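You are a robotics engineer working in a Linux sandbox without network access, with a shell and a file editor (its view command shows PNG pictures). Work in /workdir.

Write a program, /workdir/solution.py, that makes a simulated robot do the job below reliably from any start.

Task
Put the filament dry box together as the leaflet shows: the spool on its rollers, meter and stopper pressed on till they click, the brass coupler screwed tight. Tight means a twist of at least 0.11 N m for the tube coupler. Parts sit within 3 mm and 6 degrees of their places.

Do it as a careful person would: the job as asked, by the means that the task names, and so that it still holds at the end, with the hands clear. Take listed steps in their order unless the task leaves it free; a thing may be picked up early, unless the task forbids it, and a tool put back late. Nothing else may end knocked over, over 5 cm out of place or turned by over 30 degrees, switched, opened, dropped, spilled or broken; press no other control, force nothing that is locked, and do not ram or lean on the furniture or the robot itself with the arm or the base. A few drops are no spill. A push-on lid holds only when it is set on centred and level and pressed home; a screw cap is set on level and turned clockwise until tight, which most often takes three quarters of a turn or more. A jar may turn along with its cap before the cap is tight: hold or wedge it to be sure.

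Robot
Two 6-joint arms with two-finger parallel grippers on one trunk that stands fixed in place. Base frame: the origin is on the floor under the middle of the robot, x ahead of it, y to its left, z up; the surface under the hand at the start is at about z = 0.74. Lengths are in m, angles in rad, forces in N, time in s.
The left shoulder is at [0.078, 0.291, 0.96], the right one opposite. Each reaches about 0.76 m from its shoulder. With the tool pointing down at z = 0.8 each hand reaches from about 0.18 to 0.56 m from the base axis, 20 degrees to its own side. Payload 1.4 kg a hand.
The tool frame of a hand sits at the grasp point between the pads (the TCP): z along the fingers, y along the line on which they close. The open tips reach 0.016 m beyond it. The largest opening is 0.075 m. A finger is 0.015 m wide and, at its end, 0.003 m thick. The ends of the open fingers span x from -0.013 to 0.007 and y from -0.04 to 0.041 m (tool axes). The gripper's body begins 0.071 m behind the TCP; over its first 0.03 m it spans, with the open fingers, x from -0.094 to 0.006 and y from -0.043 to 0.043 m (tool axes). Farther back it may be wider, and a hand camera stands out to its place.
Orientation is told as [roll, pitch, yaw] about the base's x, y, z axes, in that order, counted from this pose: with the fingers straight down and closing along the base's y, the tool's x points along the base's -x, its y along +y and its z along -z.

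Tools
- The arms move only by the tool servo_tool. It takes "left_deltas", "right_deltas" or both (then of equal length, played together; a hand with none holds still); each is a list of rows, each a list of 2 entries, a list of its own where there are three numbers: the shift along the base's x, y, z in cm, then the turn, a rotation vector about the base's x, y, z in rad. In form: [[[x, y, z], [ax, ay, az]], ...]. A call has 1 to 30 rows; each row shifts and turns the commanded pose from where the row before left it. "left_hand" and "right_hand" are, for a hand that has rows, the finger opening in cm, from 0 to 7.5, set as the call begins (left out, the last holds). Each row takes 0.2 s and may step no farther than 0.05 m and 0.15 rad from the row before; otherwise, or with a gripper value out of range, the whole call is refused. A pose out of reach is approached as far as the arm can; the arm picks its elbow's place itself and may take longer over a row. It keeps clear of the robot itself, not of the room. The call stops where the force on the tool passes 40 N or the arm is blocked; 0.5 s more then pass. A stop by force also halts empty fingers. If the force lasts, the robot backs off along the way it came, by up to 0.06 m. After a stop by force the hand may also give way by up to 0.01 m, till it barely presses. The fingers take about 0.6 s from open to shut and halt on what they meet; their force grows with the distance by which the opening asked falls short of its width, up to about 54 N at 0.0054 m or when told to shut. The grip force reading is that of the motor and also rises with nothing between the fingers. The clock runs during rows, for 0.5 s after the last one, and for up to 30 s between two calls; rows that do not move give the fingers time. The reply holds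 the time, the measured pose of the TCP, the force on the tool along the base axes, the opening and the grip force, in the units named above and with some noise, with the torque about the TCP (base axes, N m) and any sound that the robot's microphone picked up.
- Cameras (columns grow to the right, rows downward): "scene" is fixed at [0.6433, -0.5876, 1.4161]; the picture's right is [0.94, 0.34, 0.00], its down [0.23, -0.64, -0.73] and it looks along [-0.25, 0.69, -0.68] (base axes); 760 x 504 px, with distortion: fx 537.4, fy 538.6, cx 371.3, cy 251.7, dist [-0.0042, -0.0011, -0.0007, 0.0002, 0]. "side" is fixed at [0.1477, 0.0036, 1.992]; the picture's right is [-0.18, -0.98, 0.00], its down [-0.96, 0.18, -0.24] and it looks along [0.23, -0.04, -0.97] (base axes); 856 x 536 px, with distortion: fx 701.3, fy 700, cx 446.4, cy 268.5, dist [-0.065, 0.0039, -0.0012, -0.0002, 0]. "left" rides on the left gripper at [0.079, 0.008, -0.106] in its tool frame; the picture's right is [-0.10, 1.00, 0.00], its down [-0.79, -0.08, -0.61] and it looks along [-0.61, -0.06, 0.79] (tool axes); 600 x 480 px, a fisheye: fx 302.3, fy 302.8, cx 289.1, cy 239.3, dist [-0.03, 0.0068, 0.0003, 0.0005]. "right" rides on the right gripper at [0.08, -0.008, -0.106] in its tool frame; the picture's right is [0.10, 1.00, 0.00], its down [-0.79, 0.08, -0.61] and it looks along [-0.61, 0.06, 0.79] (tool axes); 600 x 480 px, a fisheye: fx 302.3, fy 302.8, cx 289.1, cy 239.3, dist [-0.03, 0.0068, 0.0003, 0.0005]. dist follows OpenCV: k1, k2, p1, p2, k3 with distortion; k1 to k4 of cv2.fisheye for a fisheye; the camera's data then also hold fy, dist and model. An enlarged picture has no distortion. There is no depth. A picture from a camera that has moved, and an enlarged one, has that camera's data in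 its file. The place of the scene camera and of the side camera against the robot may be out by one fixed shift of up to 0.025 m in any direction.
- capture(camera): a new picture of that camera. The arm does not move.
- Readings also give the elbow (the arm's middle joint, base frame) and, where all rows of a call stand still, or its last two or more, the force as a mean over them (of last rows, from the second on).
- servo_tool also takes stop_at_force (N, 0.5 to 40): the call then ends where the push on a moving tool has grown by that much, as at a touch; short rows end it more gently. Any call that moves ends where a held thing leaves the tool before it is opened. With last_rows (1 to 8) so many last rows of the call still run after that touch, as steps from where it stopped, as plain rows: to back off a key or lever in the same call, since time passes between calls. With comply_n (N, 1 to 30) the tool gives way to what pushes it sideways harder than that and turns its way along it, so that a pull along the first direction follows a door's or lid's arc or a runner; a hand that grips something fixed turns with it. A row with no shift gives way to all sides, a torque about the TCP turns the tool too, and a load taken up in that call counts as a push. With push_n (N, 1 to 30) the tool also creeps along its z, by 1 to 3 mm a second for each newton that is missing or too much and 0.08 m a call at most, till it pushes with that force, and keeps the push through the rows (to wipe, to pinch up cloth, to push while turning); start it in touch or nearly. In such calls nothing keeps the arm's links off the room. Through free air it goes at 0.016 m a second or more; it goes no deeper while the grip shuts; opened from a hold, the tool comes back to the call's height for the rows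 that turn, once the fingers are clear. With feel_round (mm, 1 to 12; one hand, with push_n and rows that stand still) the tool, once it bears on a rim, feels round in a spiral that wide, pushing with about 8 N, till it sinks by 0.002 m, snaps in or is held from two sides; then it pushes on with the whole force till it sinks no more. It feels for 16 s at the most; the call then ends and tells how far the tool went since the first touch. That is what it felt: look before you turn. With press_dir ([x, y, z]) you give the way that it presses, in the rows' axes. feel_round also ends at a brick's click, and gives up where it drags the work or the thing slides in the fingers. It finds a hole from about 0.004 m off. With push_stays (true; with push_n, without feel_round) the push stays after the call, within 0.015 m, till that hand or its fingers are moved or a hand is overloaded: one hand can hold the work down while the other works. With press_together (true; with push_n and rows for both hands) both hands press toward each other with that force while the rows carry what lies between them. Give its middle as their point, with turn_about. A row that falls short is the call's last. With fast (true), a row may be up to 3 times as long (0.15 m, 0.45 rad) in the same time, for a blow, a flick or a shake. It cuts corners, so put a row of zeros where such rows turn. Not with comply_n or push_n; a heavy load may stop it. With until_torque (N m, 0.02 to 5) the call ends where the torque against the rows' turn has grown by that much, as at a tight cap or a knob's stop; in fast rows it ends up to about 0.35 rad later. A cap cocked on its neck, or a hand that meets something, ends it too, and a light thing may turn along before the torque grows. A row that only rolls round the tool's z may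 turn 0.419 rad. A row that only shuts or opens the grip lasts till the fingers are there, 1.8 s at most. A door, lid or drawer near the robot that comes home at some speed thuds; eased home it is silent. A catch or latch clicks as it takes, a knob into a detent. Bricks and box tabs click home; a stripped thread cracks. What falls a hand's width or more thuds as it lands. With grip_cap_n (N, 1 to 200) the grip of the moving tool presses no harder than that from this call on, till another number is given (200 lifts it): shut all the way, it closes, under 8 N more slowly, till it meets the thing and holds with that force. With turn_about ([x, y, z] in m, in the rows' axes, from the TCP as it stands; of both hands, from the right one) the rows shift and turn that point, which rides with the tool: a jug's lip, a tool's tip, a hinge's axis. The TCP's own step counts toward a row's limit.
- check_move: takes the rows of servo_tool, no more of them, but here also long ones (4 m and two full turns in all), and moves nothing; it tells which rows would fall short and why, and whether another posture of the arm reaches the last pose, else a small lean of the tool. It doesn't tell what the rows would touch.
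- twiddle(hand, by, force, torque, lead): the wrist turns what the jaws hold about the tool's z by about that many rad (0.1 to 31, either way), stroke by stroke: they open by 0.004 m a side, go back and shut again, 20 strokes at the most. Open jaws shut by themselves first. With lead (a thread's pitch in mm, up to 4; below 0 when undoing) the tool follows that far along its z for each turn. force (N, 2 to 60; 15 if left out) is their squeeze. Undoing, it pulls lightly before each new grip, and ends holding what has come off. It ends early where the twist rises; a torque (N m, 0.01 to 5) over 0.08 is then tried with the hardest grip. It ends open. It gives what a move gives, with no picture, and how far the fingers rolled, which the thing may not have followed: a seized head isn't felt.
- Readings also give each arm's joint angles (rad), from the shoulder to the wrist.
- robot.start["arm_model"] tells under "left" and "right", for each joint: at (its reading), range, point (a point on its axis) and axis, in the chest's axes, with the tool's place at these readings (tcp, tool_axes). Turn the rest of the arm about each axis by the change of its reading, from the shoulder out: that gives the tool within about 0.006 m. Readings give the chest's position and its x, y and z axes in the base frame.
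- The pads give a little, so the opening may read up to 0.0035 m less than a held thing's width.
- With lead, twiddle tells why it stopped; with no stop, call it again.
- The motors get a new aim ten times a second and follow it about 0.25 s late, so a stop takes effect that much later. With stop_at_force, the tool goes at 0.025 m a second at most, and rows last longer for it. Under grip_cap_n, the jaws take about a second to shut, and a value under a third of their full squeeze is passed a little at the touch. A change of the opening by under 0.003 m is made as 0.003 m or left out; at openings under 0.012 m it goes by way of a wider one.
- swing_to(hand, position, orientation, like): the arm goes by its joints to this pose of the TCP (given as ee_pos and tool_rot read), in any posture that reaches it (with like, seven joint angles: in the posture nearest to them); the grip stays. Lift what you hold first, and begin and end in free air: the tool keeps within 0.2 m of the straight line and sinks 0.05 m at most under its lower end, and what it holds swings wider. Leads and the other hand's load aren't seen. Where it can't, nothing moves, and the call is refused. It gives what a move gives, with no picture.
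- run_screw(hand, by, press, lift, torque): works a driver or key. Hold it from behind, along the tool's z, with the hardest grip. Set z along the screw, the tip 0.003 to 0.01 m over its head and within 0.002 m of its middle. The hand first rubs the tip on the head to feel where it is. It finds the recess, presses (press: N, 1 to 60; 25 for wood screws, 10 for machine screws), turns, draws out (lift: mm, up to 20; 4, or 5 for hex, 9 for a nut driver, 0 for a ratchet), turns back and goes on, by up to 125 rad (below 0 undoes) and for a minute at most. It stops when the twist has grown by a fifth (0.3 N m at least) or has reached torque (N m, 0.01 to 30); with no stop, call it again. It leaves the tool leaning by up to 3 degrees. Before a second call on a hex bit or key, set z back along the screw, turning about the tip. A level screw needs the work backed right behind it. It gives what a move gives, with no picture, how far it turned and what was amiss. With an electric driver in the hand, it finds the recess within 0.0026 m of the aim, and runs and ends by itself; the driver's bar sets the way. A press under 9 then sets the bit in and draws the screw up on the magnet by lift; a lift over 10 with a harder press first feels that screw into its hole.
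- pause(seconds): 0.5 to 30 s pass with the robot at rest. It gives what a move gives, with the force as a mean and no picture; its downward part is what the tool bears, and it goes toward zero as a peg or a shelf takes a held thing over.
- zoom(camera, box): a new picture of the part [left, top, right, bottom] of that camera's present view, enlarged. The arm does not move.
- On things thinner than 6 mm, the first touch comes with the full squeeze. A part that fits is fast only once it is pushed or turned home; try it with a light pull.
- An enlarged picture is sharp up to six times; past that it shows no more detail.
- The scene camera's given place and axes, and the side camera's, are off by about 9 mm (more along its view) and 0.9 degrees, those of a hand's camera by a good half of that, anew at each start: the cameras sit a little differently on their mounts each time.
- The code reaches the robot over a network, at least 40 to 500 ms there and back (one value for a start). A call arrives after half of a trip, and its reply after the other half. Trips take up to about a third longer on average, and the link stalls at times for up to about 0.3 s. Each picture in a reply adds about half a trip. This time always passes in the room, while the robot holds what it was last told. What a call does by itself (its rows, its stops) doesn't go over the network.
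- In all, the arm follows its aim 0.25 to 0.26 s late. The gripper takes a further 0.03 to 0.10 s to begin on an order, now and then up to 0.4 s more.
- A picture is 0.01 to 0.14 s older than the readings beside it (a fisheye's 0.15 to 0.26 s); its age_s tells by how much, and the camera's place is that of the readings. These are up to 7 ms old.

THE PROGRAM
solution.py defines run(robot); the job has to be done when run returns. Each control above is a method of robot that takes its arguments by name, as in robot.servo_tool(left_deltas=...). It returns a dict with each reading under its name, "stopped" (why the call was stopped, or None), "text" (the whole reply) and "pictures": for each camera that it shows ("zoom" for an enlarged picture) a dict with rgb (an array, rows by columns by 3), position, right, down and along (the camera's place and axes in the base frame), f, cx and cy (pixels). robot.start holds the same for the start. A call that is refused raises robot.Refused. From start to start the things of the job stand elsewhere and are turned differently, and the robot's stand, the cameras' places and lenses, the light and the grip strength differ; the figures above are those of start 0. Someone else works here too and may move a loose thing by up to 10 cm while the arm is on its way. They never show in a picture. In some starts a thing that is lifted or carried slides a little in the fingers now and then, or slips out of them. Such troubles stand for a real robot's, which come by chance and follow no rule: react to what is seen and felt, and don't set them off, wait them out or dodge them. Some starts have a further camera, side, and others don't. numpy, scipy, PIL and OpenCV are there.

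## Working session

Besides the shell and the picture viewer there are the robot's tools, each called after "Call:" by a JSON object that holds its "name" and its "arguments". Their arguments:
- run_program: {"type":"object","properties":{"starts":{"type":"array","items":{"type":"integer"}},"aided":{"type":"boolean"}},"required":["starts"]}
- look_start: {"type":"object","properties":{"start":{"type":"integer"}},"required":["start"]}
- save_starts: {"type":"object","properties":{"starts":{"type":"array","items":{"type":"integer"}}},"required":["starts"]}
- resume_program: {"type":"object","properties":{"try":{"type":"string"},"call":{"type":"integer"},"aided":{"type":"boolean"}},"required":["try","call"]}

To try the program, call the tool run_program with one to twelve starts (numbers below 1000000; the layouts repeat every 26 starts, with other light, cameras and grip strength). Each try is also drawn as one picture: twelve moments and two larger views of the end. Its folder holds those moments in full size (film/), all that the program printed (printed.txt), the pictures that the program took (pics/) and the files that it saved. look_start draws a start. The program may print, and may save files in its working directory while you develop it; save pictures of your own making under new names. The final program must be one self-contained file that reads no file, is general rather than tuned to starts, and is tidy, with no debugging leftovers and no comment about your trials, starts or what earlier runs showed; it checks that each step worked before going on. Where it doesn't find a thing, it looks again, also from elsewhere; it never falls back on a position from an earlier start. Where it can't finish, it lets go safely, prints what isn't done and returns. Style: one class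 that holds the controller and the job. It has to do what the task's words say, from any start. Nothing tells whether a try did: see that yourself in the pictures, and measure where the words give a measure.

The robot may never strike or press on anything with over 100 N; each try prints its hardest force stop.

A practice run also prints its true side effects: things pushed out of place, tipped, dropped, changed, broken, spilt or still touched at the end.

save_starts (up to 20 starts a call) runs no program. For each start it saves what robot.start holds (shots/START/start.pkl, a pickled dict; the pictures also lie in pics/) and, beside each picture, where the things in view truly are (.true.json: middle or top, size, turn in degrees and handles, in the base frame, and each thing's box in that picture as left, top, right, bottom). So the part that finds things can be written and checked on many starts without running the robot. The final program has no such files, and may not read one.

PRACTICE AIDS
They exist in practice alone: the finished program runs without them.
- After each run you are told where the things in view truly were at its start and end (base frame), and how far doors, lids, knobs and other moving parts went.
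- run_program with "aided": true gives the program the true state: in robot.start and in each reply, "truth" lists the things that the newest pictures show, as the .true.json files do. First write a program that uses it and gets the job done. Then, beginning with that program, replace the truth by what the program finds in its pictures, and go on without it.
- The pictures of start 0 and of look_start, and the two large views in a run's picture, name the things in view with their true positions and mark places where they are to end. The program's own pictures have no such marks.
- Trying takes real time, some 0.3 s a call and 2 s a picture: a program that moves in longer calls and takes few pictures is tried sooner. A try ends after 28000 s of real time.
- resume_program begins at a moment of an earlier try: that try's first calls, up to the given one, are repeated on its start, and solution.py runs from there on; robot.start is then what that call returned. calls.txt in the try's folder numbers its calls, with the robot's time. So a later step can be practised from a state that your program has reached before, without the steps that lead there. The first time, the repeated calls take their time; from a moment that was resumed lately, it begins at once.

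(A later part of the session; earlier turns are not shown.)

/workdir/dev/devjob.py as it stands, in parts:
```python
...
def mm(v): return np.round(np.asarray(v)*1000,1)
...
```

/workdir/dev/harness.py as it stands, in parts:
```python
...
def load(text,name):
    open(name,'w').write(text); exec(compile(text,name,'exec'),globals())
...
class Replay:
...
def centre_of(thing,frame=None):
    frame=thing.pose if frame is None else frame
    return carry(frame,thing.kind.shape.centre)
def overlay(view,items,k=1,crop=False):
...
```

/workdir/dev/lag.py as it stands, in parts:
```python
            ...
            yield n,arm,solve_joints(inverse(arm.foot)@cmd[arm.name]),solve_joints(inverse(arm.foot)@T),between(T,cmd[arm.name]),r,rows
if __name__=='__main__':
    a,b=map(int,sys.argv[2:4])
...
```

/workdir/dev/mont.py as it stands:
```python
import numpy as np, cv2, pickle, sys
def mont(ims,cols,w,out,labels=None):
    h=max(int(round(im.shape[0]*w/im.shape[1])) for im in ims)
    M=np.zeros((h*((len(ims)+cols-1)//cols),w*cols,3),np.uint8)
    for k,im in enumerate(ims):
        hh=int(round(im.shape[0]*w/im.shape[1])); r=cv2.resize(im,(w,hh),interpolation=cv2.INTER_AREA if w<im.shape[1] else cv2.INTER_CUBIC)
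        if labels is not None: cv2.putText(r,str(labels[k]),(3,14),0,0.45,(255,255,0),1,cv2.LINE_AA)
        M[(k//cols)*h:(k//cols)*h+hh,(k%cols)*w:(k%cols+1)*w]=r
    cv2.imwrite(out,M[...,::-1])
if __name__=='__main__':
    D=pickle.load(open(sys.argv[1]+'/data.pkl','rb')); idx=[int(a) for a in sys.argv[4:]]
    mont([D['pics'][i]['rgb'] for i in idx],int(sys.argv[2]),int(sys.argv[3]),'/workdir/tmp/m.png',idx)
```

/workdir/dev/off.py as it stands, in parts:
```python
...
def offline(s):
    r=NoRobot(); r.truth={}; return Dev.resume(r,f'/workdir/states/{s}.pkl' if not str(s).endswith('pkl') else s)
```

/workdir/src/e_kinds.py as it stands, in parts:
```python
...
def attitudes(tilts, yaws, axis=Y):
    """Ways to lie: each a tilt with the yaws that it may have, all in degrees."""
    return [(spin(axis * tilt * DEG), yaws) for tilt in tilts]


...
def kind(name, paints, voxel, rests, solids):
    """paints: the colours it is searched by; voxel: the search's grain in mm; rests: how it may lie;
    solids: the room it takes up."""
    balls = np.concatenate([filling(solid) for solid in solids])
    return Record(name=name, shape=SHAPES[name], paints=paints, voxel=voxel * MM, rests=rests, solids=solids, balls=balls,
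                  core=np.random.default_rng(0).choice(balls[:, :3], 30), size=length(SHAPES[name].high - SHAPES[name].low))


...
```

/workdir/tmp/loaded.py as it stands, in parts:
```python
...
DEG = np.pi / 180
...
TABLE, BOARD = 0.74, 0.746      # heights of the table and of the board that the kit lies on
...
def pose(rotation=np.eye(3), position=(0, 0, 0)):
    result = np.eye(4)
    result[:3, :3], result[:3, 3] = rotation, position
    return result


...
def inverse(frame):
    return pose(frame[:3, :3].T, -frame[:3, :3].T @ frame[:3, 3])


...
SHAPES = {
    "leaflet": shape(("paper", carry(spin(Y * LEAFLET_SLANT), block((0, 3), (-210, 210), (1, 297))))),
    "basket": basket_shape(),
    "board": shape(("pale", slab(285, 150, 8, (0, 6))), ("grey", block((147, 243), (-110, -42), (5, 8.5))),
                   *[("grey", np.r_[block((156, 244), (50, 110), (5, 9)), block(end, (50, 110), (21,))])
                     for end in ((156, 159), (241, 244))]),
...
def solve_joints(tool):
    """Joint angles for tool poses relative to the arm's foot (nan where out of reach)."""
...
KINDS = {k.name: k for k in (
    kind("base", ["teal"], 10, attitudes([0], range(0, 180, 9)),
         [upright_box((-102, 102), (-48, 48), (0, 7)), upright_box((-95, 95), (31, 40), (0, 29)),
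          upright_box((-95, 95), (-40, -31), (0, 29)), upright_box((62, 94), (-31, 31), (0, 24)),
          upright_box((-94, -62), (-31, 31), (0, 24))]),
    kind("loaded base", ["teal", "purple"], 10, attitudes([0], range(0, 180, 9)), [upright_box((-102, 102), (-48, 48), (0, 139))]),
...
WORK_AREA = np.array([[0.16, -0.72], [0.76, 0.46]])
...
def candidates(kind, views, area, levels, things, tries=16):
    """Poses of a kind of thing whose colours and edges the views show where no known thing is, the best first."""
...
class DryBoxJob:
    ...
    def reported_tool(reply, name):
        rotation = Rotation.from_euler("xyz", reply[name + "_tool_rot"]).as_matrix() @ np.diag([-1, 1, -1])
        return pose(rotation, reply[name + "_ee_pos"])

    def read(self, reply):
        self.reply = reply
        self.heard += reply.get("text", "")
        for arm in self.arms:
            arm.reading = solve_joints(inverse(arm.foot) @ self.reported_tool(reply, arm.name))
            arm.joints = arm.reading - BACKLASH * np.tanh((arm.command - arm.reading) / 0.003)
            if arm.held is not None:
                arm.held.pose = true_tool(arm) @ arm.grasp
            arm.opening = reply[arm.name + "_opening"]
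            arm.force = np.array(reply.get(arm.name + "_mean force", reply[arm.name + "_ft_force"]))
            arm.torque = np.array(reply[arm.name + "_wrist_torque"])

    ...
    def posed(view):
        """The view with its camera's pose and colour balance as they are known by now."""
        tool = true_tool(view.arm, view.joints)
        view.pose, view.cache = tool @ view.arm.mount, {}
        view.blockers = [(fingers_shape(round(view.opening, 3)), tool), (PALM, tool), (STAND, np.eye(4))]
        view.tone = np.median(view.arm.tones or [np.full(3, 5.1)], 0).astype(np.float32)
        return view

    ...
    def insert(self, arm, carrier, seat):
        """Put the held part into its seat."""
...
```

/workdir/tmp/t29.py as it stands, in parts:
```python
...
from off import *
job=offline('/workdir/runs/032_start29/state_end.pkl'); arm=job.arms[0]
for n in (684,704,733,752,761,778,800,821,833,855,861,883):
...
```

```bash
cd /workdir && for d in bak/src_0{15,20,25,28,30,31,32,34}; do echo -n "$d: "; grep -h 'handling("hood"' $d/*.py | cut -c1-90; done; for r in 014_start22 021_start22 022_start12 026_start7 029_start19 029_start24 030_start19 030_start20 030_start5 031_start46 032_start32 032_start49 033_start29; do f=runs/$r/log.txt; [ -f $f ] && grep -B2 -A1 "slipped out" $f | grep -v "^--" | cut -c1-130 | sed "s/^/$r /"; done | grep -v "refit\|settle" | head -70; echo; grep -c "TAKE hood" runs/*/log.txt | awk -F: '{s+=$2} END {print s, "hood takes"}'; grep -h "TAKE" runs/0[23]*/log.txt | wc -l
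```

```text
bak/src_015: bak/src_020: bak/src_025: bak/src_028: bak/src_030: handling("hood", 30, 2.5, 21.5, (146, 136, 75, 40, 28), (4, 4, 2.5), [np.eye(4)], yawed(45
bak/src_031: handling("hood", 30, 2.5, 21.5, (146, 136, 75, 40, 28), (4, 4, 2.5), [np.eye(4)], yawed(45
bak/src_032: handling("hood", 30, 2.5, 21.5, (146, 136, 75, 40, 28), (4, 4, 2.5), [np.eye(4)], yawed(45
bak/src_034: handling("hood", 30, 2.5, 21.5, (146, 136, 75, 40, 28), (4, 4, 2.5), [np.eye(4)], yawed(45
014_start22 [85 200s]   !! stopped in row 7 (right hand): the held thing left the tool; the commanded pose is now the measured one ["right joi
014_start22 Trying again: the roller 2 slipped out of the fingers.
014_start22 [89 205s] FIND roller 2 [ 435.5 -484.5  783.5]
021_start22 Trying again: the coupler slipped out of the fingers.
021_start22 [393 615s]   !! ['heard: thud', 'stops so far: 1, the hardest at 51 N']
022_start12 [421 972s]   !! ['stopped in row 21 (right hand): the held thing left the tool.']
022_start12 Trying again: the coupler slipped out of the fingers.
022_start12 [424 977s] FIND coupler [ 431.4 -205.8  904.1]
022_start12 [463 1065s]   MOVED stopper to [333. -50. 955.] from [[384.0, -189.0, 948.0]]
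022_start12 [463 1065s]   !! ['stopped in row 15 (right hand): the held thing left the tool.']
022_start12 Trying again: the coupler slipped out of the fingers.
022_start12 [463 1065s] FIND hood [ 383.5 -143.4  756.2]
026_start7 [803 1703s]   MOVED stopper to [429.  16. 905.] from [[511.0, 14.0, 921.0]]
026_start7 [803 1703s]   !! ['stopped in row 14 (right hand): the held thing left the tool.']
026_start7 Trying again: the coupler slipped out of the fingers.
026_start7 [803 1703s] FIND coupler [421.1 -19.6 902.9]
026_start7 [834 1774s]   MOVED stopper to [361. 143. 794.] from [[374.0, 106.0, 843.0]]
026_start7 [834 1774s]   !! ['stopped in row 12 (right hand): the held thing left the tool.']
026_start7 Trying again: the coupler slipped out of the fingers.
026_start7 [834 1774s] FIND hood [494.8  50.4 753.3]
029_start19 [46 133s]   !! ['stopped in row 8 (right hand): the held thing left the tool.']
029_start19 Trying again: the roller 1 slipped out of the fingers.
029_start19 [50 138s] FIND roller 1 [ 289.9 -214.1  788.8]
029_start19 [69 174s]   hold open 15.2 sup 0.54 seen 0.45 moved [-0.6  0.  -0.3  1.  -2.9 -3.4]
029_start19 [70 177s]   !! ['stopped in row 9 (right hand): the held thing left the tool.']
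029_start19 Trying again: the roller 1 slipped out of the fingers.
029_start19 [71 178s] FIND roller 1 [ 359.1 -145.7  801.6]
029_start19 [149 301s]   !! ['stopped in row 8 (right hand): the held thing left the tool.']
029_start19 Trying again: the cartridge 1 slipped out of the fingers.
029_start19 [153 307s] FIND cartridge 1 [ 486.8 -121.4  803.8]
029_start19 [173 347s]   !! ['stopped in row 8 (right hand): the held thing left the tool.']
029_start19 Trying again: the cartridge 1 slipped out of the fingers.
029_start19 [177 352s] FIND cartridge 1 [ 480.8 -128.7  803.1]
029_start19 [979 1533s]   entered False [174.8 129. ] 90.7deg [([-221.2, 34.5, 33.5], 75.0, 11)]
029_start19 [980 1538s]   !! ['stopped in row 15 (left hand): the held thing left the tool.']
029_start19 Trying again: the stopper slipped out of the fingers.
029_start19 [981 1538s] FIND stopper [364.9 180.4 785.2]
029_start24 [584 979s]   MOVED hood to [ 486. -148.  860.] from [[484.0, -98.0, 837.0]]
029_start24 [584 979s]   !! ['stopped in row 15 (right hand): the held thing left the tool.']
029_start24 Trying again: the coupler slipped out of the fingers.
029_start24 [585 980s] FIND coupler [ 421.  -128.5  988.2]
030_start19 [132 265s]   hold open 21.5 sup 0.49 seen 0.48 moved [ 0.1 -0.2  0.2 -7.1  2.  -7.7]
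030_start19 [133 270s]   !! ['stopped in row 7 (left hand): the held thing left the tool.']
030_start19 Trying again: the cartridge 1 slipped out of the fingers.
030_start19 [134 270s] FIND cartridge 1 [411.7 -85.6 846.4]
030_start20 [394 892s]   hold open 40.0 sup 0.61 seen 0.78 moved [-0.   0.2 -0.4  7.  -6.4  5. ]
030_start20 [395 897s]   !! ['heard: thud', 'stopped in row 12 (right hand): the held thing left the tool.']
030_start20 Trying again: the meter slipped out of the fingers.
030_start20 [396 898s] FIND meter [ 563.4 -333.8 1088.5]
030_start5 [776 1376s]   hold open 16.2 sup 0.38 seen 0.45 moved [-0.6 -0.   0.2 -0.4 17.6  0.7]
030_start5 [777 1383s]   !! ['heard: thud', 'stopped in row 26 (left hand): the held thing left the tool.']
030_start5 Trying again: the stopper slipped out of the fingers.
030_start5 [778 1384s] FIND stopper [388.3 201.2 824.9]
031_start46 [193 478s]   hold open 16.1 sup 0.61 seen 0.46 moved [ 0.   0.  -0.  -0.1 -0.5  0.1]
031_start46 [194 480s]   !! ['stopped in row 6 (right hand): the held thing left the tool.']
031_start46 Trying again: the stopper slipped out of the fingers.
031_start46 [195 481s] FIND stopper [ 319.5 -174.1  769.4]
032_start32 [318 758s]   hold open 43.8 sup 0.53 seen 0.72 moved [ 0.5  0.1 -0.2 -0.5  3.4  0.9]
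032_start32 [319 765s]   !! ['stopped in row 5 (right hand): the held thing left the tool.']
032_start32 Trying again: the hood slipped out of the fingers.
032_start32 [320 766s] FIND hood [432.8  85.3 904.3]
032_start32 [399 956s]   hold open 16.1 sup 0.57 seen 0.47 moved [-0.3  0.1 -0.1  1.  -0.6 -0.5]
032_start32 [400 961s]   !! ['heard: thud', 'stopped in row 10 (right hand): the held thing left the tool.']
032_start32 Trying again: the stopper slipped out of the fingers.
032_start32 [401 962s] FIND stopper [410.3  -2.  909.7]
032_start49 [382 871s]   hold open 16.2 sup 0.68 seen 0.63 moved [ 0.1  0.2 -0.3 -0.4  2.5 -1.6]
032_start49 [383 876s]   !! ['stopped in row 24 (right hand): the held thing left the tool.']
032_start49 Trying again: the stopper slipped out of the fingers.
032_start49 [384 877s] FIND stopper [ 224.2 -142.5  786.2]

74 hood takes
828grep: bak/src_015/*.py: No such file or directory
grep: bak/src_020/*.py: No such file or directory
grep: bak/src_025/*.py: No such file or directory
grep: bak/src_028/*.py: No such file or directory
```

```bash
cd /workdir && ls runs/034_start55/pics | wc -l && ls runs/034_start55/pics | awk -F_ '$1>=396' | grep png | head -12 | tr '\n' ' '; echo; ls runs/034_start47/pics | awk -F_ '$1>=254' | grep png | head -12 | tr '\n' ' '; echo; cat dev/pm.py; ls runs/034_start55; cat dev/devjob.py | head -150
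```

```text
594
396_zoom.png 400_zoom.png 402_zoom.png 403_zoom.png 404_zoom.png 405_zoom.png 407_zoom.png 410_zoom.png 416_zoom.png 419_zoom.png 427_zoom.png 431_zoom.png 
255_zoom.png 256_zoom.png 258_zoom.png 259_zoom.png 266_zoom.png 267_zoom.png 271_zoom.png 272_zoom.png 276_zoom.png 279_zoom.png 280_zoom.png 281_zoom.png 
"""montage of a run's own pictures: pm.py folder first last [cols w] [zoom]"""
import sys,glob,os; sys.path.insert(0,'/workdir/dev')
from mont import mont
import cv2
a,b=map(int,sys.argv[2:4]); F=[f for f in sorted(glob.glob(sys.argv[1]+'/pics/*.png'),key=lambda f:int(os.path.basename(f).split('_')[0])) if a<=int(os.path.basename(f).split('_')[0])<=b and (len(sys.argv)<7 or sys.argv[6] in f)]
mont([cv2.imread(f)[...,::-1] for f in F],int(sys.argv[4]),int(sys.argv[5]),'/workdir/tmp/m.png',[os.path.basename(f)[:-4] for f in F])
calls.txt
film
film.png
loaded.py
log.txt
o_0041_roller1.jpg
o_0045_roller1.jpg
o_0049_hold.jpg
o_0051_hold.jpg
o_0052_base.jpg
o_0054_hold.jpg
o_0055_base.jpg
o_0059_hold.jpg
o_0060_base.jpg
o_0065_hold.jpg
o_0066_base.jpg
o_0070_base.jpg
o_0070_roller1.jpg
o_0072_spool.jpg
o_0077_spool.jpg
o_0084_hold.jpg
o_0087_hold.jpg
o_0094_spool.jpg
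o_0097_roller2.jpg
o_0108_roller2.jpg
o_0112_roller2.jpg
o_0116_hold.jpg
o_0118_hold.jpg
o_0119_base.jpg
o_0121_hold.jpg
o_0122_base.jpg
o_0128_hold.jpg
o_0129_base.jpg
o_0135_hold.jpg
o_0136_base.jpg
o_0141_hold.jpg
o_0142_base.jpg
o_0148_hold.jpg
o_0149_base.jpg
o_0154_hold.jpg
o_0155_base.jpg
o_0157_hold.jpg
o_0158_base.jpg
o_0163_hold.jpg
o_0164_base.jpg
o_0170_hold.jpg
o_0171_base.jpg
o_0175_base.jpg
o_0175_roller2.jpg
o_0180_cartridge1.jpg
o_0183_cartridge1.jpg
o_0186_hold.jpg
o_0188_hold.jpg
o_0189_base.jpg
o_0191_hold.jpg
o_0192_base.jpg
o_0195_hold.jpg
o_0196_base.jpg
o_0201_hold.jpg
o_0202_base.jpg
o_0206_base.jpg
o_0206_cartridge1.jpg
o_0208_cartridge2.jpg
o_0212_cartridge2.jpg
o_0218_hold.jpg
o_0220_hold.jpg
o_0221_base.jpg
o_0223_hold.jpg
o_0224_base.jpg
o_0230_hold.jpg
o_0231_base.jpg
o_0237_hold.jpg
o_0238_base.jpg
o_0243_hold.jpg
o_0244_base.jpg
o_0250_hold.jpg
o_0251_base.jpg
o_0257_hold.jpg
o_0258_base.jpg
o_0267_hold.jpg
o_0268_base.jpg
o_0272_base.jpg
o_0272_cartridge2.jpg
o_0274_base.jpg
o_0275_base.jpg
o_0275_roller1.jpg
o_0276_base.jpg
o_0276_roller2.jpg
o_0277_base.jpg
o_0277_cartridge1.jpg
o_0278_base.jpg
o_0278_cartridge2.jpg
o_0280_spool.jpg
o_0283_spool.jpg
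o_0288_hold.jpg
o_0290_hold.jpg
o_0291_base.jpg
o_0293_hold.jpg
o_0294_base.jpg
o_0296_hold.jpg
o_0297_base.jpg
o_0303_hold.jpg
o_0304_base.jpg
o_0308_hold.jpg
o_0309_base.jpg
o_0311_hold.jpg
o_0312_base.jpg
o_0316_base.jpg
o_0316_spool.jpg
o_0318_base.jpg
o_0319_base.jpg
o_0319_spool.jpg
o_0324_base.jpg
o_0325_base.jpg
o_0325_spool.jpg
o_0329_spool.jpg
o_0333_spool.jpg
o_0337_hold.jpg
o_0339_hold.jpg
o_0340_base.jpg
o_0342_hold.jpg
o_0343_base.jpg
o_0345_hold.jpg
o_0346_base.jpg
o_0349_hold.jpg
o_0350_base.jpg
o_0352_hold.jpg
o_0353_base.jpg
o_0357_base.jpg
o_0357_spool.jpg
o_0359_base.jpg
o_0360_base.jpg
o_0360_cartridge1.jpg
o_0361_base.jpg
o_0361_cartridge2.jpg
o_0362_base.jpg
o_0362_spool.jpg
o_0364_hood.jpg
o_0367_hood.jpg
o_0372_hold.jpg
o_0375_hold.jpg
o_0383_hood.jpg
o_0386_hood.jpg
o_0390_hood.jpg
o_0393_hold.jpg
pics
printed.txt
solution.py
state_end.pkl
state_survey.pkl
tape.pkl
"""logging subclass + checkpoints"""
from harness import *
import harness, io
class P(pickle.Pickler):
    def persistent_id(s,o):
        if isinstance(o,Record) and 'voxel' in vars(o): return o.name
class U(pickle.Unpickler):
    def persistent_load(s,p): return KINDS[p]
def mm(v): return np.round(np.asarray(v)*1000,1)
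_fit=harness.fit; LAST=[None]
def fit_logged(*a,**k):
    LAST[0]=_fit(*a,**k); return LAST[0]
harness.fit=fit_logged
_cand=harness.candidates
def cand_logged(kind,views,area,levels,things,*a):
    t0=time.process_time(); r=_cand(kind,views,area,levels,things,*a)
    print('    cand',kind.name,len(levels),'levels',f'{time.process_time()-t0:.0f}s',[(round(c.support*100),round(c.score*100),mm(c.pose[:3,3]).round().astype(int).tolist()) for c in r[:3]]); return r
harness.candidates=cand_logged
class Dev(DryBoxJob):
    verbose=1
    def log(s,*a): print(f'[{s.robot.n} {s.robot.t:.0f}s]',*a)
    def save(s,tag):
        d={k:v for k,v in vars(s).items() if k not in('robot','reply','heard','_v','_press')}
        for v in s.views: v.cache={}
        if tag!='survey': d['views']=[]
        d['_n']=s.robot.n; d['_truth']=s.robot.truth
        P(open(f'state_{tag}.pkl','wb')).dump(d); s.log('checkpoint',tag)
    @classmethod
    def resume(cls,tap,path):
        s=cls.__new__(cls); d=U(open(path,'rb')).load(); tap.n=d.pop('_n'); tap.truth={**d.pop('_truth'),**tap.truth}
        vars(s).update(d); s.robot=tap; s.heard=''; s.reply=tap.start
        for t in s.things.values(): t.fast=getattr(t,'fast',False); t.turned=getattr(t,'turned',0.)
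        for a in s.arms: a.mishaps=getattr(a,'mishaps',[]); a.adrift=getattr(a,'adrift',False)
        return s
    def shot(s,tag,view,items):
        cv2.imwrite(f'o_{s.robot.n:04d}_{tag}.jpg',overlay(view,items)[...,::-1])
    def refit(s,thing,view,*a,**k):
        p=thing.pose; r=super().refit(thing,view,*a,**k); f=LAST[0]
        s.log('  refit',thing.name,f'sup {f.support:.2f} seen {f.seen:.2f} moved',mm(between(p,f.pose)))
        s.shot(thing.name.replace(' ',''),view,[(thing.kind.shape,f.pose)]); return r
    def best_fit(s,*a):
        LAST[0]=r=super().best_fit(*a); return r
    def sight_fingers(s,arm,views):
        r=super().sight_fingers(arm,views); s.log('  fingers',arm.name,f'{r:.2f}',mm(between(arm.reported_mount,arm.mount))); return r
    def orient(s,thing,views):
        p=thing.pose; super().orient(thing,views); a=length(between(p,thing.pose)[3:])/DEG
        if a>1: s.log('  ORIENT',thing.name,f'by {a:.0f} now {np.arccos(np.clip(thing.pose[2,2],-1,1))/DEG:.0f}',[t['tilt'] for t in s.robot.truth.get(thing.name,[])])
    def judge(s,arm,thing):
        r=super().judge(arm,thing); m=s.misfit(thing); s.log('  judge',thing.name,r,mm(m[:2]),f'{m[2]/DEG:.1f}deg',thing.fast,f'{thing.turned:.2f}',s.truth_rel(thing.kind.name)); return r
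    def best_poke(s,thing):
        r=super().best_poke(thing); s.log('PRESS',thing.name,r.arm.name,f'cost {r.cost:.2f} tilt {np.arccos(-r.poke[2,2])/DEG:.0f}'); return r
    def entered(s,thing):
        r=super().entered(thing); m=s.misfit(thing); s.log('  entered',r,mm(m[:2]),f'{m[2]/DEG:.1f}deg',s.truth_rel(thing.kind.name)); return r
    def inspect(s,parts):
        s.log('INSPECT',[p.name for p in parts]); return super().inspect(parts)
    def close_up(s,*a):
        s._v=super().close_up(*a); return s._v
    def check_hold(s,arm):
        g=arm.grasp; super().check_hold(arm); f=LAST[0]
        s.log('  hold',f'open {arm.opening*1000:.1f} sup {f.support:.2f} seen {f.seen:.2f} moved',mm(between(g,arm.grasp)))
        s.shot('hold',s._v,[(arm.held.kind.shape,f.pose)])
    def off(s,arm,frame): return mm(arm.held.pose[:3,3]-frame[:3,3])
    def dip(s,arm,carrier,seat):
        super().dip(arm,carrier,seat); s.log('  dip: off',s.off(arm,carrier.pose@seat),'rim',mm(arm.held.kind.rim))
    def bear_down(s,arm):
        s._press=(true_tool(arm),TIPS)
        try: return super().bear_down(arm)
        finally: s._press=None
    _press=None
    def send(s,arm,*a,**k):
        r=super().send(arm,*a,**k)
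        if s._press:
            T,p=s._press; N=true_tool(arm); s.log('   press',mm(carry(N,p)-carry(T,p)),mm(between(T,N)[3:]),'F',arm.force,'T',mm(arm.torque),'lead',mm(arm.command-arm.joints).round())
        return r
    def drive(s,arm,*a,**k):
        p=true_tool(arm); r=super().drive(arm,*a,**k)
        if sys._getframe(1).f_code.co_name=='screw': s.log('  stroke',len(a[0]),mm(between(p,true_tool(arm))),'F',arm.force,'T',mm(arm.torque),s.tr())
        return r
    def tr(s):
        T=s.robot.truth; return [(T[n][0]['yaw'],T[n][0]['centre'][2]) for n in('coupler','hood') if n in T]
    def install(s,thing):
        if is_home(thing) and not s.lost: return
        super().install(thing); s.log('PLACED',thing.name,s.truth_rel(thing.kind.name))
    def settle(s,arm,goal,point=PAD,*a,**k):
        n=s.robot.n; fl=k.get('fall',a[2] if len(a)>2 else Z)
        def e():
            d=carry(goal,point)-carry(true_tool(arm),point); d[:2]-=fl[:2]/fl[2]*d[2]; return mm(np.r_[d,between(true_tool(arm),goal)[3:]])
        e0=e()
        r=super().settle(arm,goal,point,*a,**k); s.log('  settle',e0[:3],'->',e(),s.robot.n-n,'steps'); return r
    def find(s,thing):
        s.log('FIND',thing.name,mm(thing.pose[:3,3])); super().find(thing); s.log('  found',mm(centre_of(thing)),'z-axis',thing.pose[:3,2].round(2).tolist(),[(t['centre'],t['tilt']) for t in s.robot.truth.get(thing.kind.name,[])])
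    def grasp(s,plan):
        thing=plan.thing; t=thing.pose@plan.grip; s.log('TAKE',thing.name,plan.arm.name,f'cost {plan.cost:.2f} width {plan.width*1000:.0f} tilt {np.arccos(-t[2,2])/DEG:.0f} to {plan.carrier.name}'); super().grasp(plan)
    def lower(s,arm,frame,*a):
        n=s.robot.n; super().lower(arm,frame,*a); s.log('  lower: off',s.off(arm,frame),'F',arm.force,s.robot.n-n,'steps')
    def read(s,reply):
        super().read(reply); s.watch()
        t=reply.get('text','')
        if reply.get('stopped') or 'heard' in t or 'out of reach' in t: s.log('  !!',[l.replace('; the commanded pose is now the measured one','.') for l in t.split('\n') if not l.startswith(('left_','right_','chest','t:','left joints','right joints'))])
    def watch(s):
        old=getattr(s,'_seen',None) or {}; s._seen={k:[np.array(t['centre']) for t in v] for k,v in s.robot.truth.items()}
        busy=[a.held.kind.name for a in s.arms if a.held is not None]; last=getattr(s,'_busy',{}); last.update({b:s.robot.n for b in busy}); s._busy=last
        for k,v in s._seen.items():
            if k in s.things and s.things[k].carrier is not None and k!='hood' or k+' 1' in s.things and s.things[k+' 2'].carrier is not None: continue
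            for p in v:
                if k in old and len(old[k])==len(v) and s.robot.n-last.get(k,-9)>1 and min(length(p-o) for o in old[k])>0.006: s.log('  MOVED',k,'to',mm(p),'from',[mm(o).tolist() for o in old[k]])
    def truth_rel(s,name):
        T=s.robot.truth; b=T['base'][0]; B=standing(np.array(b['centre'])-[0,0,.0145],b['yaw']*DEG)
        return [(mm(carry(inverse(B),t['centre'])).tolist(),t['yaw']-b['yaw'],t['tilt']) for t in T.get(name,[])]
def start(robot,state=None):
    sys.stdout=open('log.txt','w',buffering=1)
    tap=Tap(robot); return Dev.resume(tap,state) if state else Dev(tap)
```

```bash
cd /workdir && cat dev/harness.py; cat dev/off.py; cat solution.py; ls runs/034_start55/pics | grep -v zoom | grep png | tr '\n' ' ' | cut -c1-900; echo; ls runs/034_start47/pics | grep -v zoom | grep png | tr '\n' ' ' | cut -c1-700
```

```text
"""dev harness: loads src/*.py, records replies, replays them"""
import sys,os,glob,pickle,time,traceback,shutil
os.environ.setdefault('OPENBLAS_NUM_THREADS','1')
sys.path.insert(0,'/workdir/dev')
SRC=os.environ.get('SRC','/workdir/src')
SOURCE=''.join(open(f).read() for f in sorted(glob.glob(SRC+'/[a-y]*.py')))
def load(text,name):
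    open(name,'w').write(text); exec(compile(text,name,'exec'),globals())
load(SOURCE,os.path.abspath('loaded.py') if '/runs/' in os.getcwd() else '/workdir/tmp/loaded.py')
cv2.setNumThreads(1)
np.set_printoptions(suppress=True,precision=1,linewidth=170)
NAMES={'roller base':'base','clear hood':'hood','sample spool':'spool','spool roller':'roller','desiccant cartridge':'cartridge','humidity meter':'meter','outlet stopper':'stopper','tube coupler':'coupler','dry box leaflet':'leaflet','shirt basket':'basket'}
class Tap:
    """wraps the robot; keeps replies (without pixels) and the newest truth"""
    def __init__(s,robot):
        s.r=robot; s.start=robot.start; s.Refused=robot.Refused; s.log=[]; s.truth={}; s.n=0; s.t=0; s.note(robot.start)
    def note(s,r):
        s.t=r.get('t',s.t); new={}
        for t in r.get('truth') or []:
            if t['name'] in NAMES: new.setdefault(NAMES[t['name']],[]).append(t)
        for k,v in new.items():
            if k in('roller','cartridge') and len(v)<2:
                v=v+sorted(s.truth.get(k,[]),key=lambda t:-length(np.subtract(t['centre'],v[0]['centre'])))[:1]
            s.truth[k]=v
    def __getattr__(s,name):
        def f(**k):
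            s.n+=1
            try: r=getattr(s.r,name)(**k)
            except s.Refused as e: s.log.append((name,k,str(e))); raise
            c=dict(r)
            if 'pictures' in c: c['pictures']={a:{x:y for x,y in p.items() if x!='rgb'} for a,p in c['pictures'].items()}
            s.log.append((name,k,c)); s.note(r); return r
        return f
    def save(s): pickle.dump(dict(start=dict(s.start),log=s.log),open('tape.pkl','wb'))
class Done(BaseException): pass
class Replay:
    class Refused(Exception): pass
    def __init__(s,folder,stop=10**9):
        d=pickle.load(open(folder+'/tape.pkl','rb')); s.start=d['start']; s.log=d['log']; s.i=0; s.folder=folder; s.stop=stop
        s.files=[f for f in sorted(glob.glob(folder+'/pics/*.png'),key=lambda f:int(os.path.basename(f).split('_')[0])) if not os.path.basename(f).startswith('000_')]
        s.files=s.files[-sum(len(r.get('pictures') or {}) for _,_,r in s.log if not isinstance(r,str)):]
    def __getattr__(s,name):
        def f(**k):
            if s.i>=min(len(s.log),s.stop): raise Done('end of tape')
            n,kk,r=s.log[s.i]; s.i+=1
            if n!=name: raise Done(f'diverged at {s.i}: {name} vs {n}')
            if isinstance(r,str): raise s.Refused(r)
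            r=dict(r)
            if r.get('pictures'): r['pictures']={a:{**p,'rgb':cv2.imread(s.files.pop(0))[...,::-1].copy()} for a,p in r['pictures'].items()}
            return r
        return f
def centre_of(thing,frame=None):
    frame=thing.pose if frame is None else frame
    return carry(frame,thing.kind.shape.centre)
def overlay(view,items,k=1,crop=False):
    im=np.clip(view.rgb.astype(np.float32)*170/np.exp(view.tone[1]),0,255).astype(np.uint8)
    im=cv2.resize(im,None,fx=k,fy=k,interpolation=cv2.INTER_CUBIC); allp=[]
    for n,(model,frame) in enumerate(items):
        pixel=length(carry(frame,model.centre)-view.pose[:3,3])/view.lens['f']
        e=visible_edges(model,frame,view,max(.3*MM,pixel*.5),int(np.clip(length(model.high-model.low)/pixel*k*1.2,60,900)),[it for j,it in enumerate(items) if j!=n])
        px=(project(view.lens,carry(inverse(view.pose)@frame,e.points))+.5)*k-.5; allp.append(px)
        for x,y in px: cv2.circle(im,(int(x*16),int(y*16)),16,(255,0,255),-1,cv2.LINE_AA,4)
    if crop and sum(map(len,allp))>5:
        a=np.concatenate(allp); c=(a.min(0)+a.max(0))/2; h=int((a.max(0)-a.min(0)).max()*.6+12)
        im=cv2.getRectSubPix(im,(2*h,2*h),(float(int(c[0]))+.5,float(int(c[1]))+.5))
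    return im
from mont import mont
"""offline jobs from saved survey states"""
from devjob import *
class NoRobot: n=0; t=0; truth={}; start={}
def offline(s):
    r=NoRobot(); r.truth={}; return Dev.resume(r,f'/workdir/states/{s}.pkl' if not str(s).endswith('pkl') else s)
import sys; sys.path.insert(0,'/workdir/dev')
from devjob import *
class X(Dev):
    def survey(s):
        super().survey(); s.save("survey")
def run(robot):
    sys.stdout=open('log.txt','w',buffering=1)
    job=X(Tap(robot))
    try: job.run()
    except Exception: traceback.print_exc(file=sys.stdout)
    finally: job.robot.save(); job.save('end'); print('CPU',time.process_time())
000_left.png 000_right.png 000_scene.png 000_side.png 003_right.png 007_right.png 011_right.png 015_right.png 018_right.png 021_right.png 024_right.png 026_right.png 029_left.png 033_left.png 038_left.png 041_left.png 044_left.png 047_left.png 049_left.png 052_left.png 124_right.png 126_right.png 129_right.png 132_right.png 442_left.png 444_left.png 446_left.png 448_left.png 451_left.png 453_left.png 458_right.png 460_right.png 466_left.png 468_left.png 470_left.png 472_left.png 474_left.png 477_right.png 479_right.png 481_right.png 484_right.png 486_right.png 489_left.png 491_left.png 493_left.png 495_left.png 497_left.png 500_left.png 503_right.png 505_right.png 509_left.png 511_left.png 513_left.png 515_left.png 518_left.png 521_right.png 523_right.png 525_right.png 527_right.png 530_right.png 535_left.png 537_left.png 539_left.png 541_left.png 543_left.png 545_left.png 548_right.png 

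000_left.png 000_right.png 000_scene.png 000_side.png 004_right.png 008_right.png 012_right.png 015_right.png 018_right.png 021_right.png 025_right.png 028_right.png 030_left.png 036_left.png 042_left.png 045_left.png 048_left.png 050_left.png 053_left.png 056_left.png 305_left.png 307_left.png 309_left.png 311_left.png 314_left.png 316_left.png 320_right.png 322_right.png 327_left.png 329_left.png 331_left.png 333_left.png 335_left.png 339_right.png 341_right.png 343_right.png 346_right.png 348_right.png 353_left.png 355_left.png 357_left.png 360_left.png 362_left.png 364_left.png 369_right.png 371_right.png 376_left.png 378_left.png 380_left.png 382_left.png 384_left.png 389_right.png 391_
```

```bash
cd /workdir && python3 - <<'E'
import sys; sys.path.insert(0,'dev')
from mont import mont
import cv2
F=[f'runs/034_start55/pics/{n}_left.png' for n in (442,444,446,448)]+[f'runs/034_start47/pics/{n}_left.png' for n in (305,307,309,311)]
mont([cv2.imread(f)[...,::-1] for f in F],4,400,'tmp/m.png',[f[9:16]+f[-13:-4] for f in F])
import pickle
for s in (55,47):
    d=pickle.load(open(f'runs/034_start{s}/tape.pkl','rb'))
    for n,k,r in d['log'][::-1]:
        t=[t for t in (r.get('truth') or []) if 'hood' in t['name']] if not isinstance(r,str) else []
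        if t: print(t); break
E
```

```text
[{'name': 'clear hood', 'centre': [0.428, 0.316, 0.814], 'size': [0.198, 0.088, 0.167], 'yaw': -174.0, 'tilt': 77, 'foot_top_z': [0.746, 0.881]}]
[{'name': 'clear hood', 'centre': [0.549, 0.218, 0.808], 'size': [0.198, 0.088, 0.167], 'yaw': 32.0, 'tilt': 75, 'foot_top_z': [0.74, 0.877]}]
```

View /workdir/tmp/m.png

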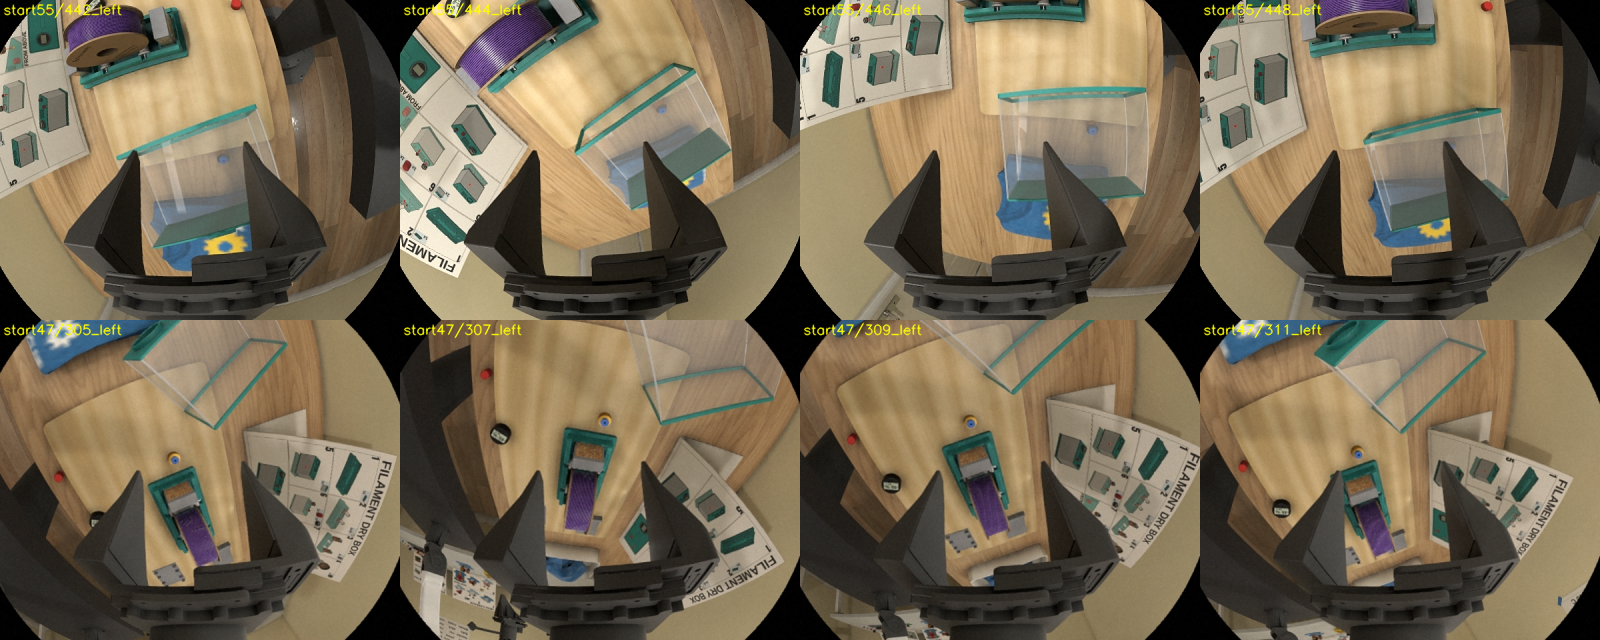

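```bash
cd /workdir && cp -r src bak/src_034b 2>/dev/null; cat > tmp/t_top.py <<'E'
import sys; sys.path.insert(0,'/workdir/dev')
from off import *
import harness
def views_of(folder,job,first,count):
    R=Replay(folder); out=[]
    for n,(name,k,r) in enumerate(R.log):
        rr=getattr(R,name)(**k) if not isinstance(r,str) else None
        if rr is None: R.i+=1; continue
        if n+1>=first and name=='capture':
            arm=[a for a in job.arms if a.name==k['camera']][0]
            q=solve_joints(inverse(arm.foot)@job.reported_tool(rr,arm.name))
            out.append(job.posed(Record(rgb=rr['pictures'][arm.name]['rgb'],lens=arm.lens,arm=arm,joints=q,opening=rr[arm.name+'_opening'])))
            if len(out)==count: return out
if __name__=='__main__':
  K=harness.kind("loose hood",["teal"],10,attitudes([0],range(0,360,9))+attitudes([25,50,72,90],range(0,360,9),X)+attitudes([90],range(0,360,9)),KINDS['hood'].solids) if SHAPES.setdefault('loose hood',SHAPES['hood']) else 0
  KINDS[K.name]=K
  ims=[]
  for s,first,place in((55,395,[.439,.223]),(47,254,[.468,.146])):
    f=f'/workdir/runs/034_start{s}'; job=offline(f+'/state_end.pkl'); hood=job.things['hood']; place=np.array(place)
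    V=views_of(f,job,first,8); rest=[t for t in job.things.values() if t is not hood]
    for radius,n in((0.14,4),(0.24,8)):
        area=np.clip([place-radius,place+radius],*WORK_AREA)
        c=harness.candidates(K,V[:n],area,np.array([TABLE+.003]),rest)
        for g in c[:3]: print(s,radius,round(g.score,2),mm(centre_of(hood,g.pose)),'tilt',round(np.arccos(g.pose[2,2])/DEG),job.robot.truth['hood'][0]['centre'])
        if c: ims+=[overlay(v,[(K.shape,c[0].pose)]) for v in V[n-4:n:2]]
  mont(ims,4,400,'/workdir/tmp/m.png',['']*len(ims))
E
python3 tmp/t_top.py
```

```text
Traceback (most recent call last):
  File "/workdir/tmp/t_top.py", line 20, in <module>
    V=views_of(f,job,first,8); rest=[t for t in job.things.values() if t is not hood]
  File "/workdir/tmp/t_top.py", line 11, in views_of
    q=solve_joints(inverse(arm.foot)@job.reported_tool(rr,arm.name))
                                     ~~~~~~~~~~~~~~~~~^^^^^^^^^^^^^
  File "/workdir/tmp/loaded.py", line 1144, in reported_tool
    rotation = Rotation.from_euler("xyz", reply[name + "_tool_rot"]).as_matrix() @ np.diag([-1, 1, -1])
                                          ~~~~~^^^^^^^^^^^^^^^^^^^^
KeyError: 'left_tool_rot'
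```

View /workdir/tmp/m.png

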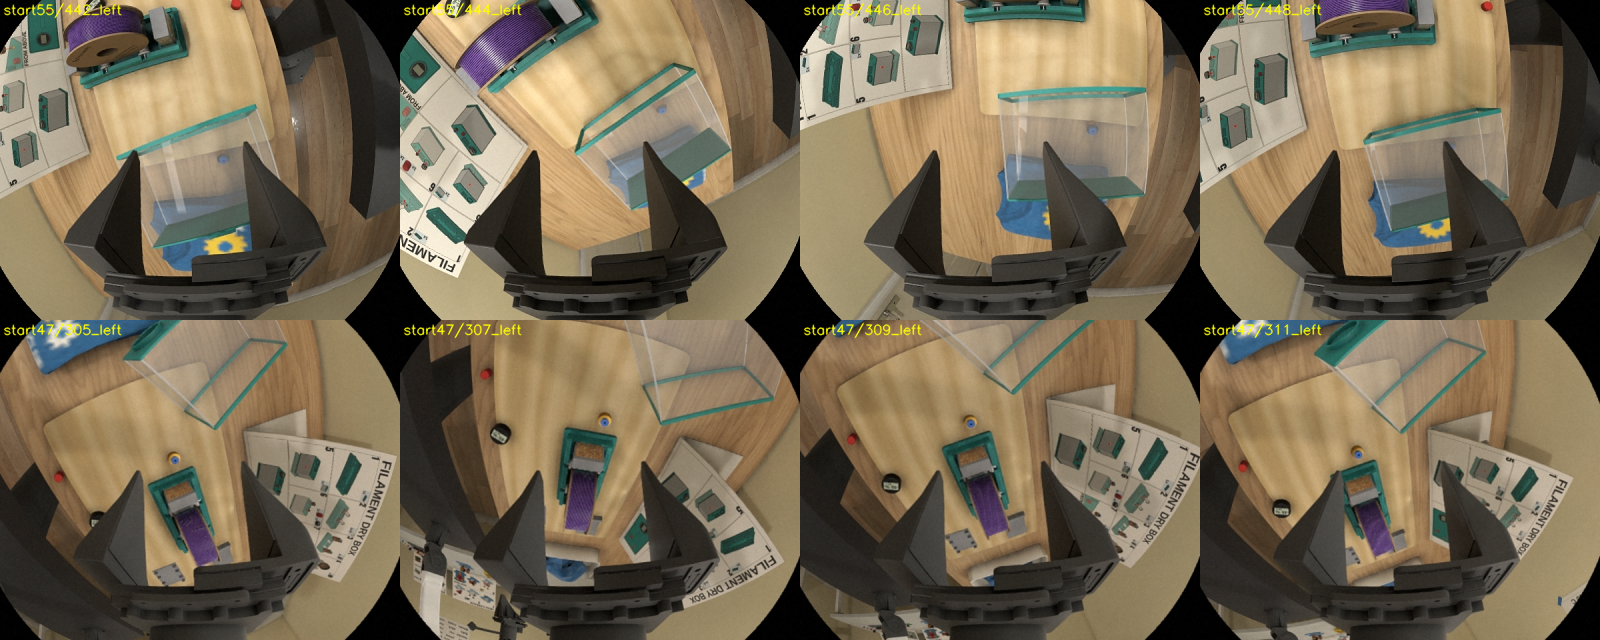

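```bash
cd /workdir && python3 - <<'E'
t=open('tmp/t_top.py').read()
t=t.replace("        if n+1>=first and","        if 'left_tool_rot' in rr: last=rr\n        if n+1>=first and").replace("job.reported_tool(rr,","job.reported_tool(last,").replace("opening=rr[","opening=last[")
open('tmp/t_top.py','w').write(t)
E
python3 tmp/t_top.py
```

```text
    cand loose hood 1 levels 4s [(7, 27, [497, 256, 786]), (13, 26, [442, 102, 777]), (13, 26, [440, 266, 846])]
55 0.14 0.27 [500.3 173.1 777.5] tilt 96 [0.428, 0.316, 0.814]
55 0.14 0.26 [430.7 183.3 793. ] tilt 79 [0.428, 0.316, 0.814]
55 0.14 0.26 [452.3 183.9 850.1] tilt 87 [0.428, 0.316, 0.814]
    cand loose hood 1 levels 3s [(11, 30, [490, 256, 794]), (6, 24, [495, 20, 775]), (7, 24, [489, -20, 777])]
55 0.24 0.3 [492.1 174.  780.1] tilt 100 [0.428, 0.316, 0.814]
55 0.24 0.24 [574.3   9.7 799.4] tilt 73 [0.428, 0.316, 0.814]
55 0.24 0.24 [548.   -4.5 833.8] tilt 47 [0.428, 0.316, 0.814]
    cand loose hood 1 levels 2s [(13, 28, [577, 124, 776]), (10, 26, [545, 103, 780]), (2, 20, [447, 92, 845])]
47 0.14 0.28 [527.5 190.4 781.3] tilt 87 [0.549, 0.218, 0.808]
47 0.14 0.26 [501.8 173.8 779.8] tilt 90 [0.549, 0.218, 0.808]
47 0.14 0.2 [458.7 174.2 841.9] tilt 92 [0.549, 0.218, 0.808]
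    cand loose hood 1 levels 3s [(24, 48, [585, 146, 791]), (14, 36, [534, 116, 790]), (13, 32, [387, 358, 849])]
47 0.24 0.48 [542.7 216.7 803. ] tilt 82 [0.549, 0.218, 0.808]
47 0.24 0.36 [491.6 183.9 813. ] tilt 74 [0.549, 0.218, 0.808]
47 0.24 0.32 [433.8 289.5 846. ] tilt 92 [0.549, 0.218, 0.808]
```

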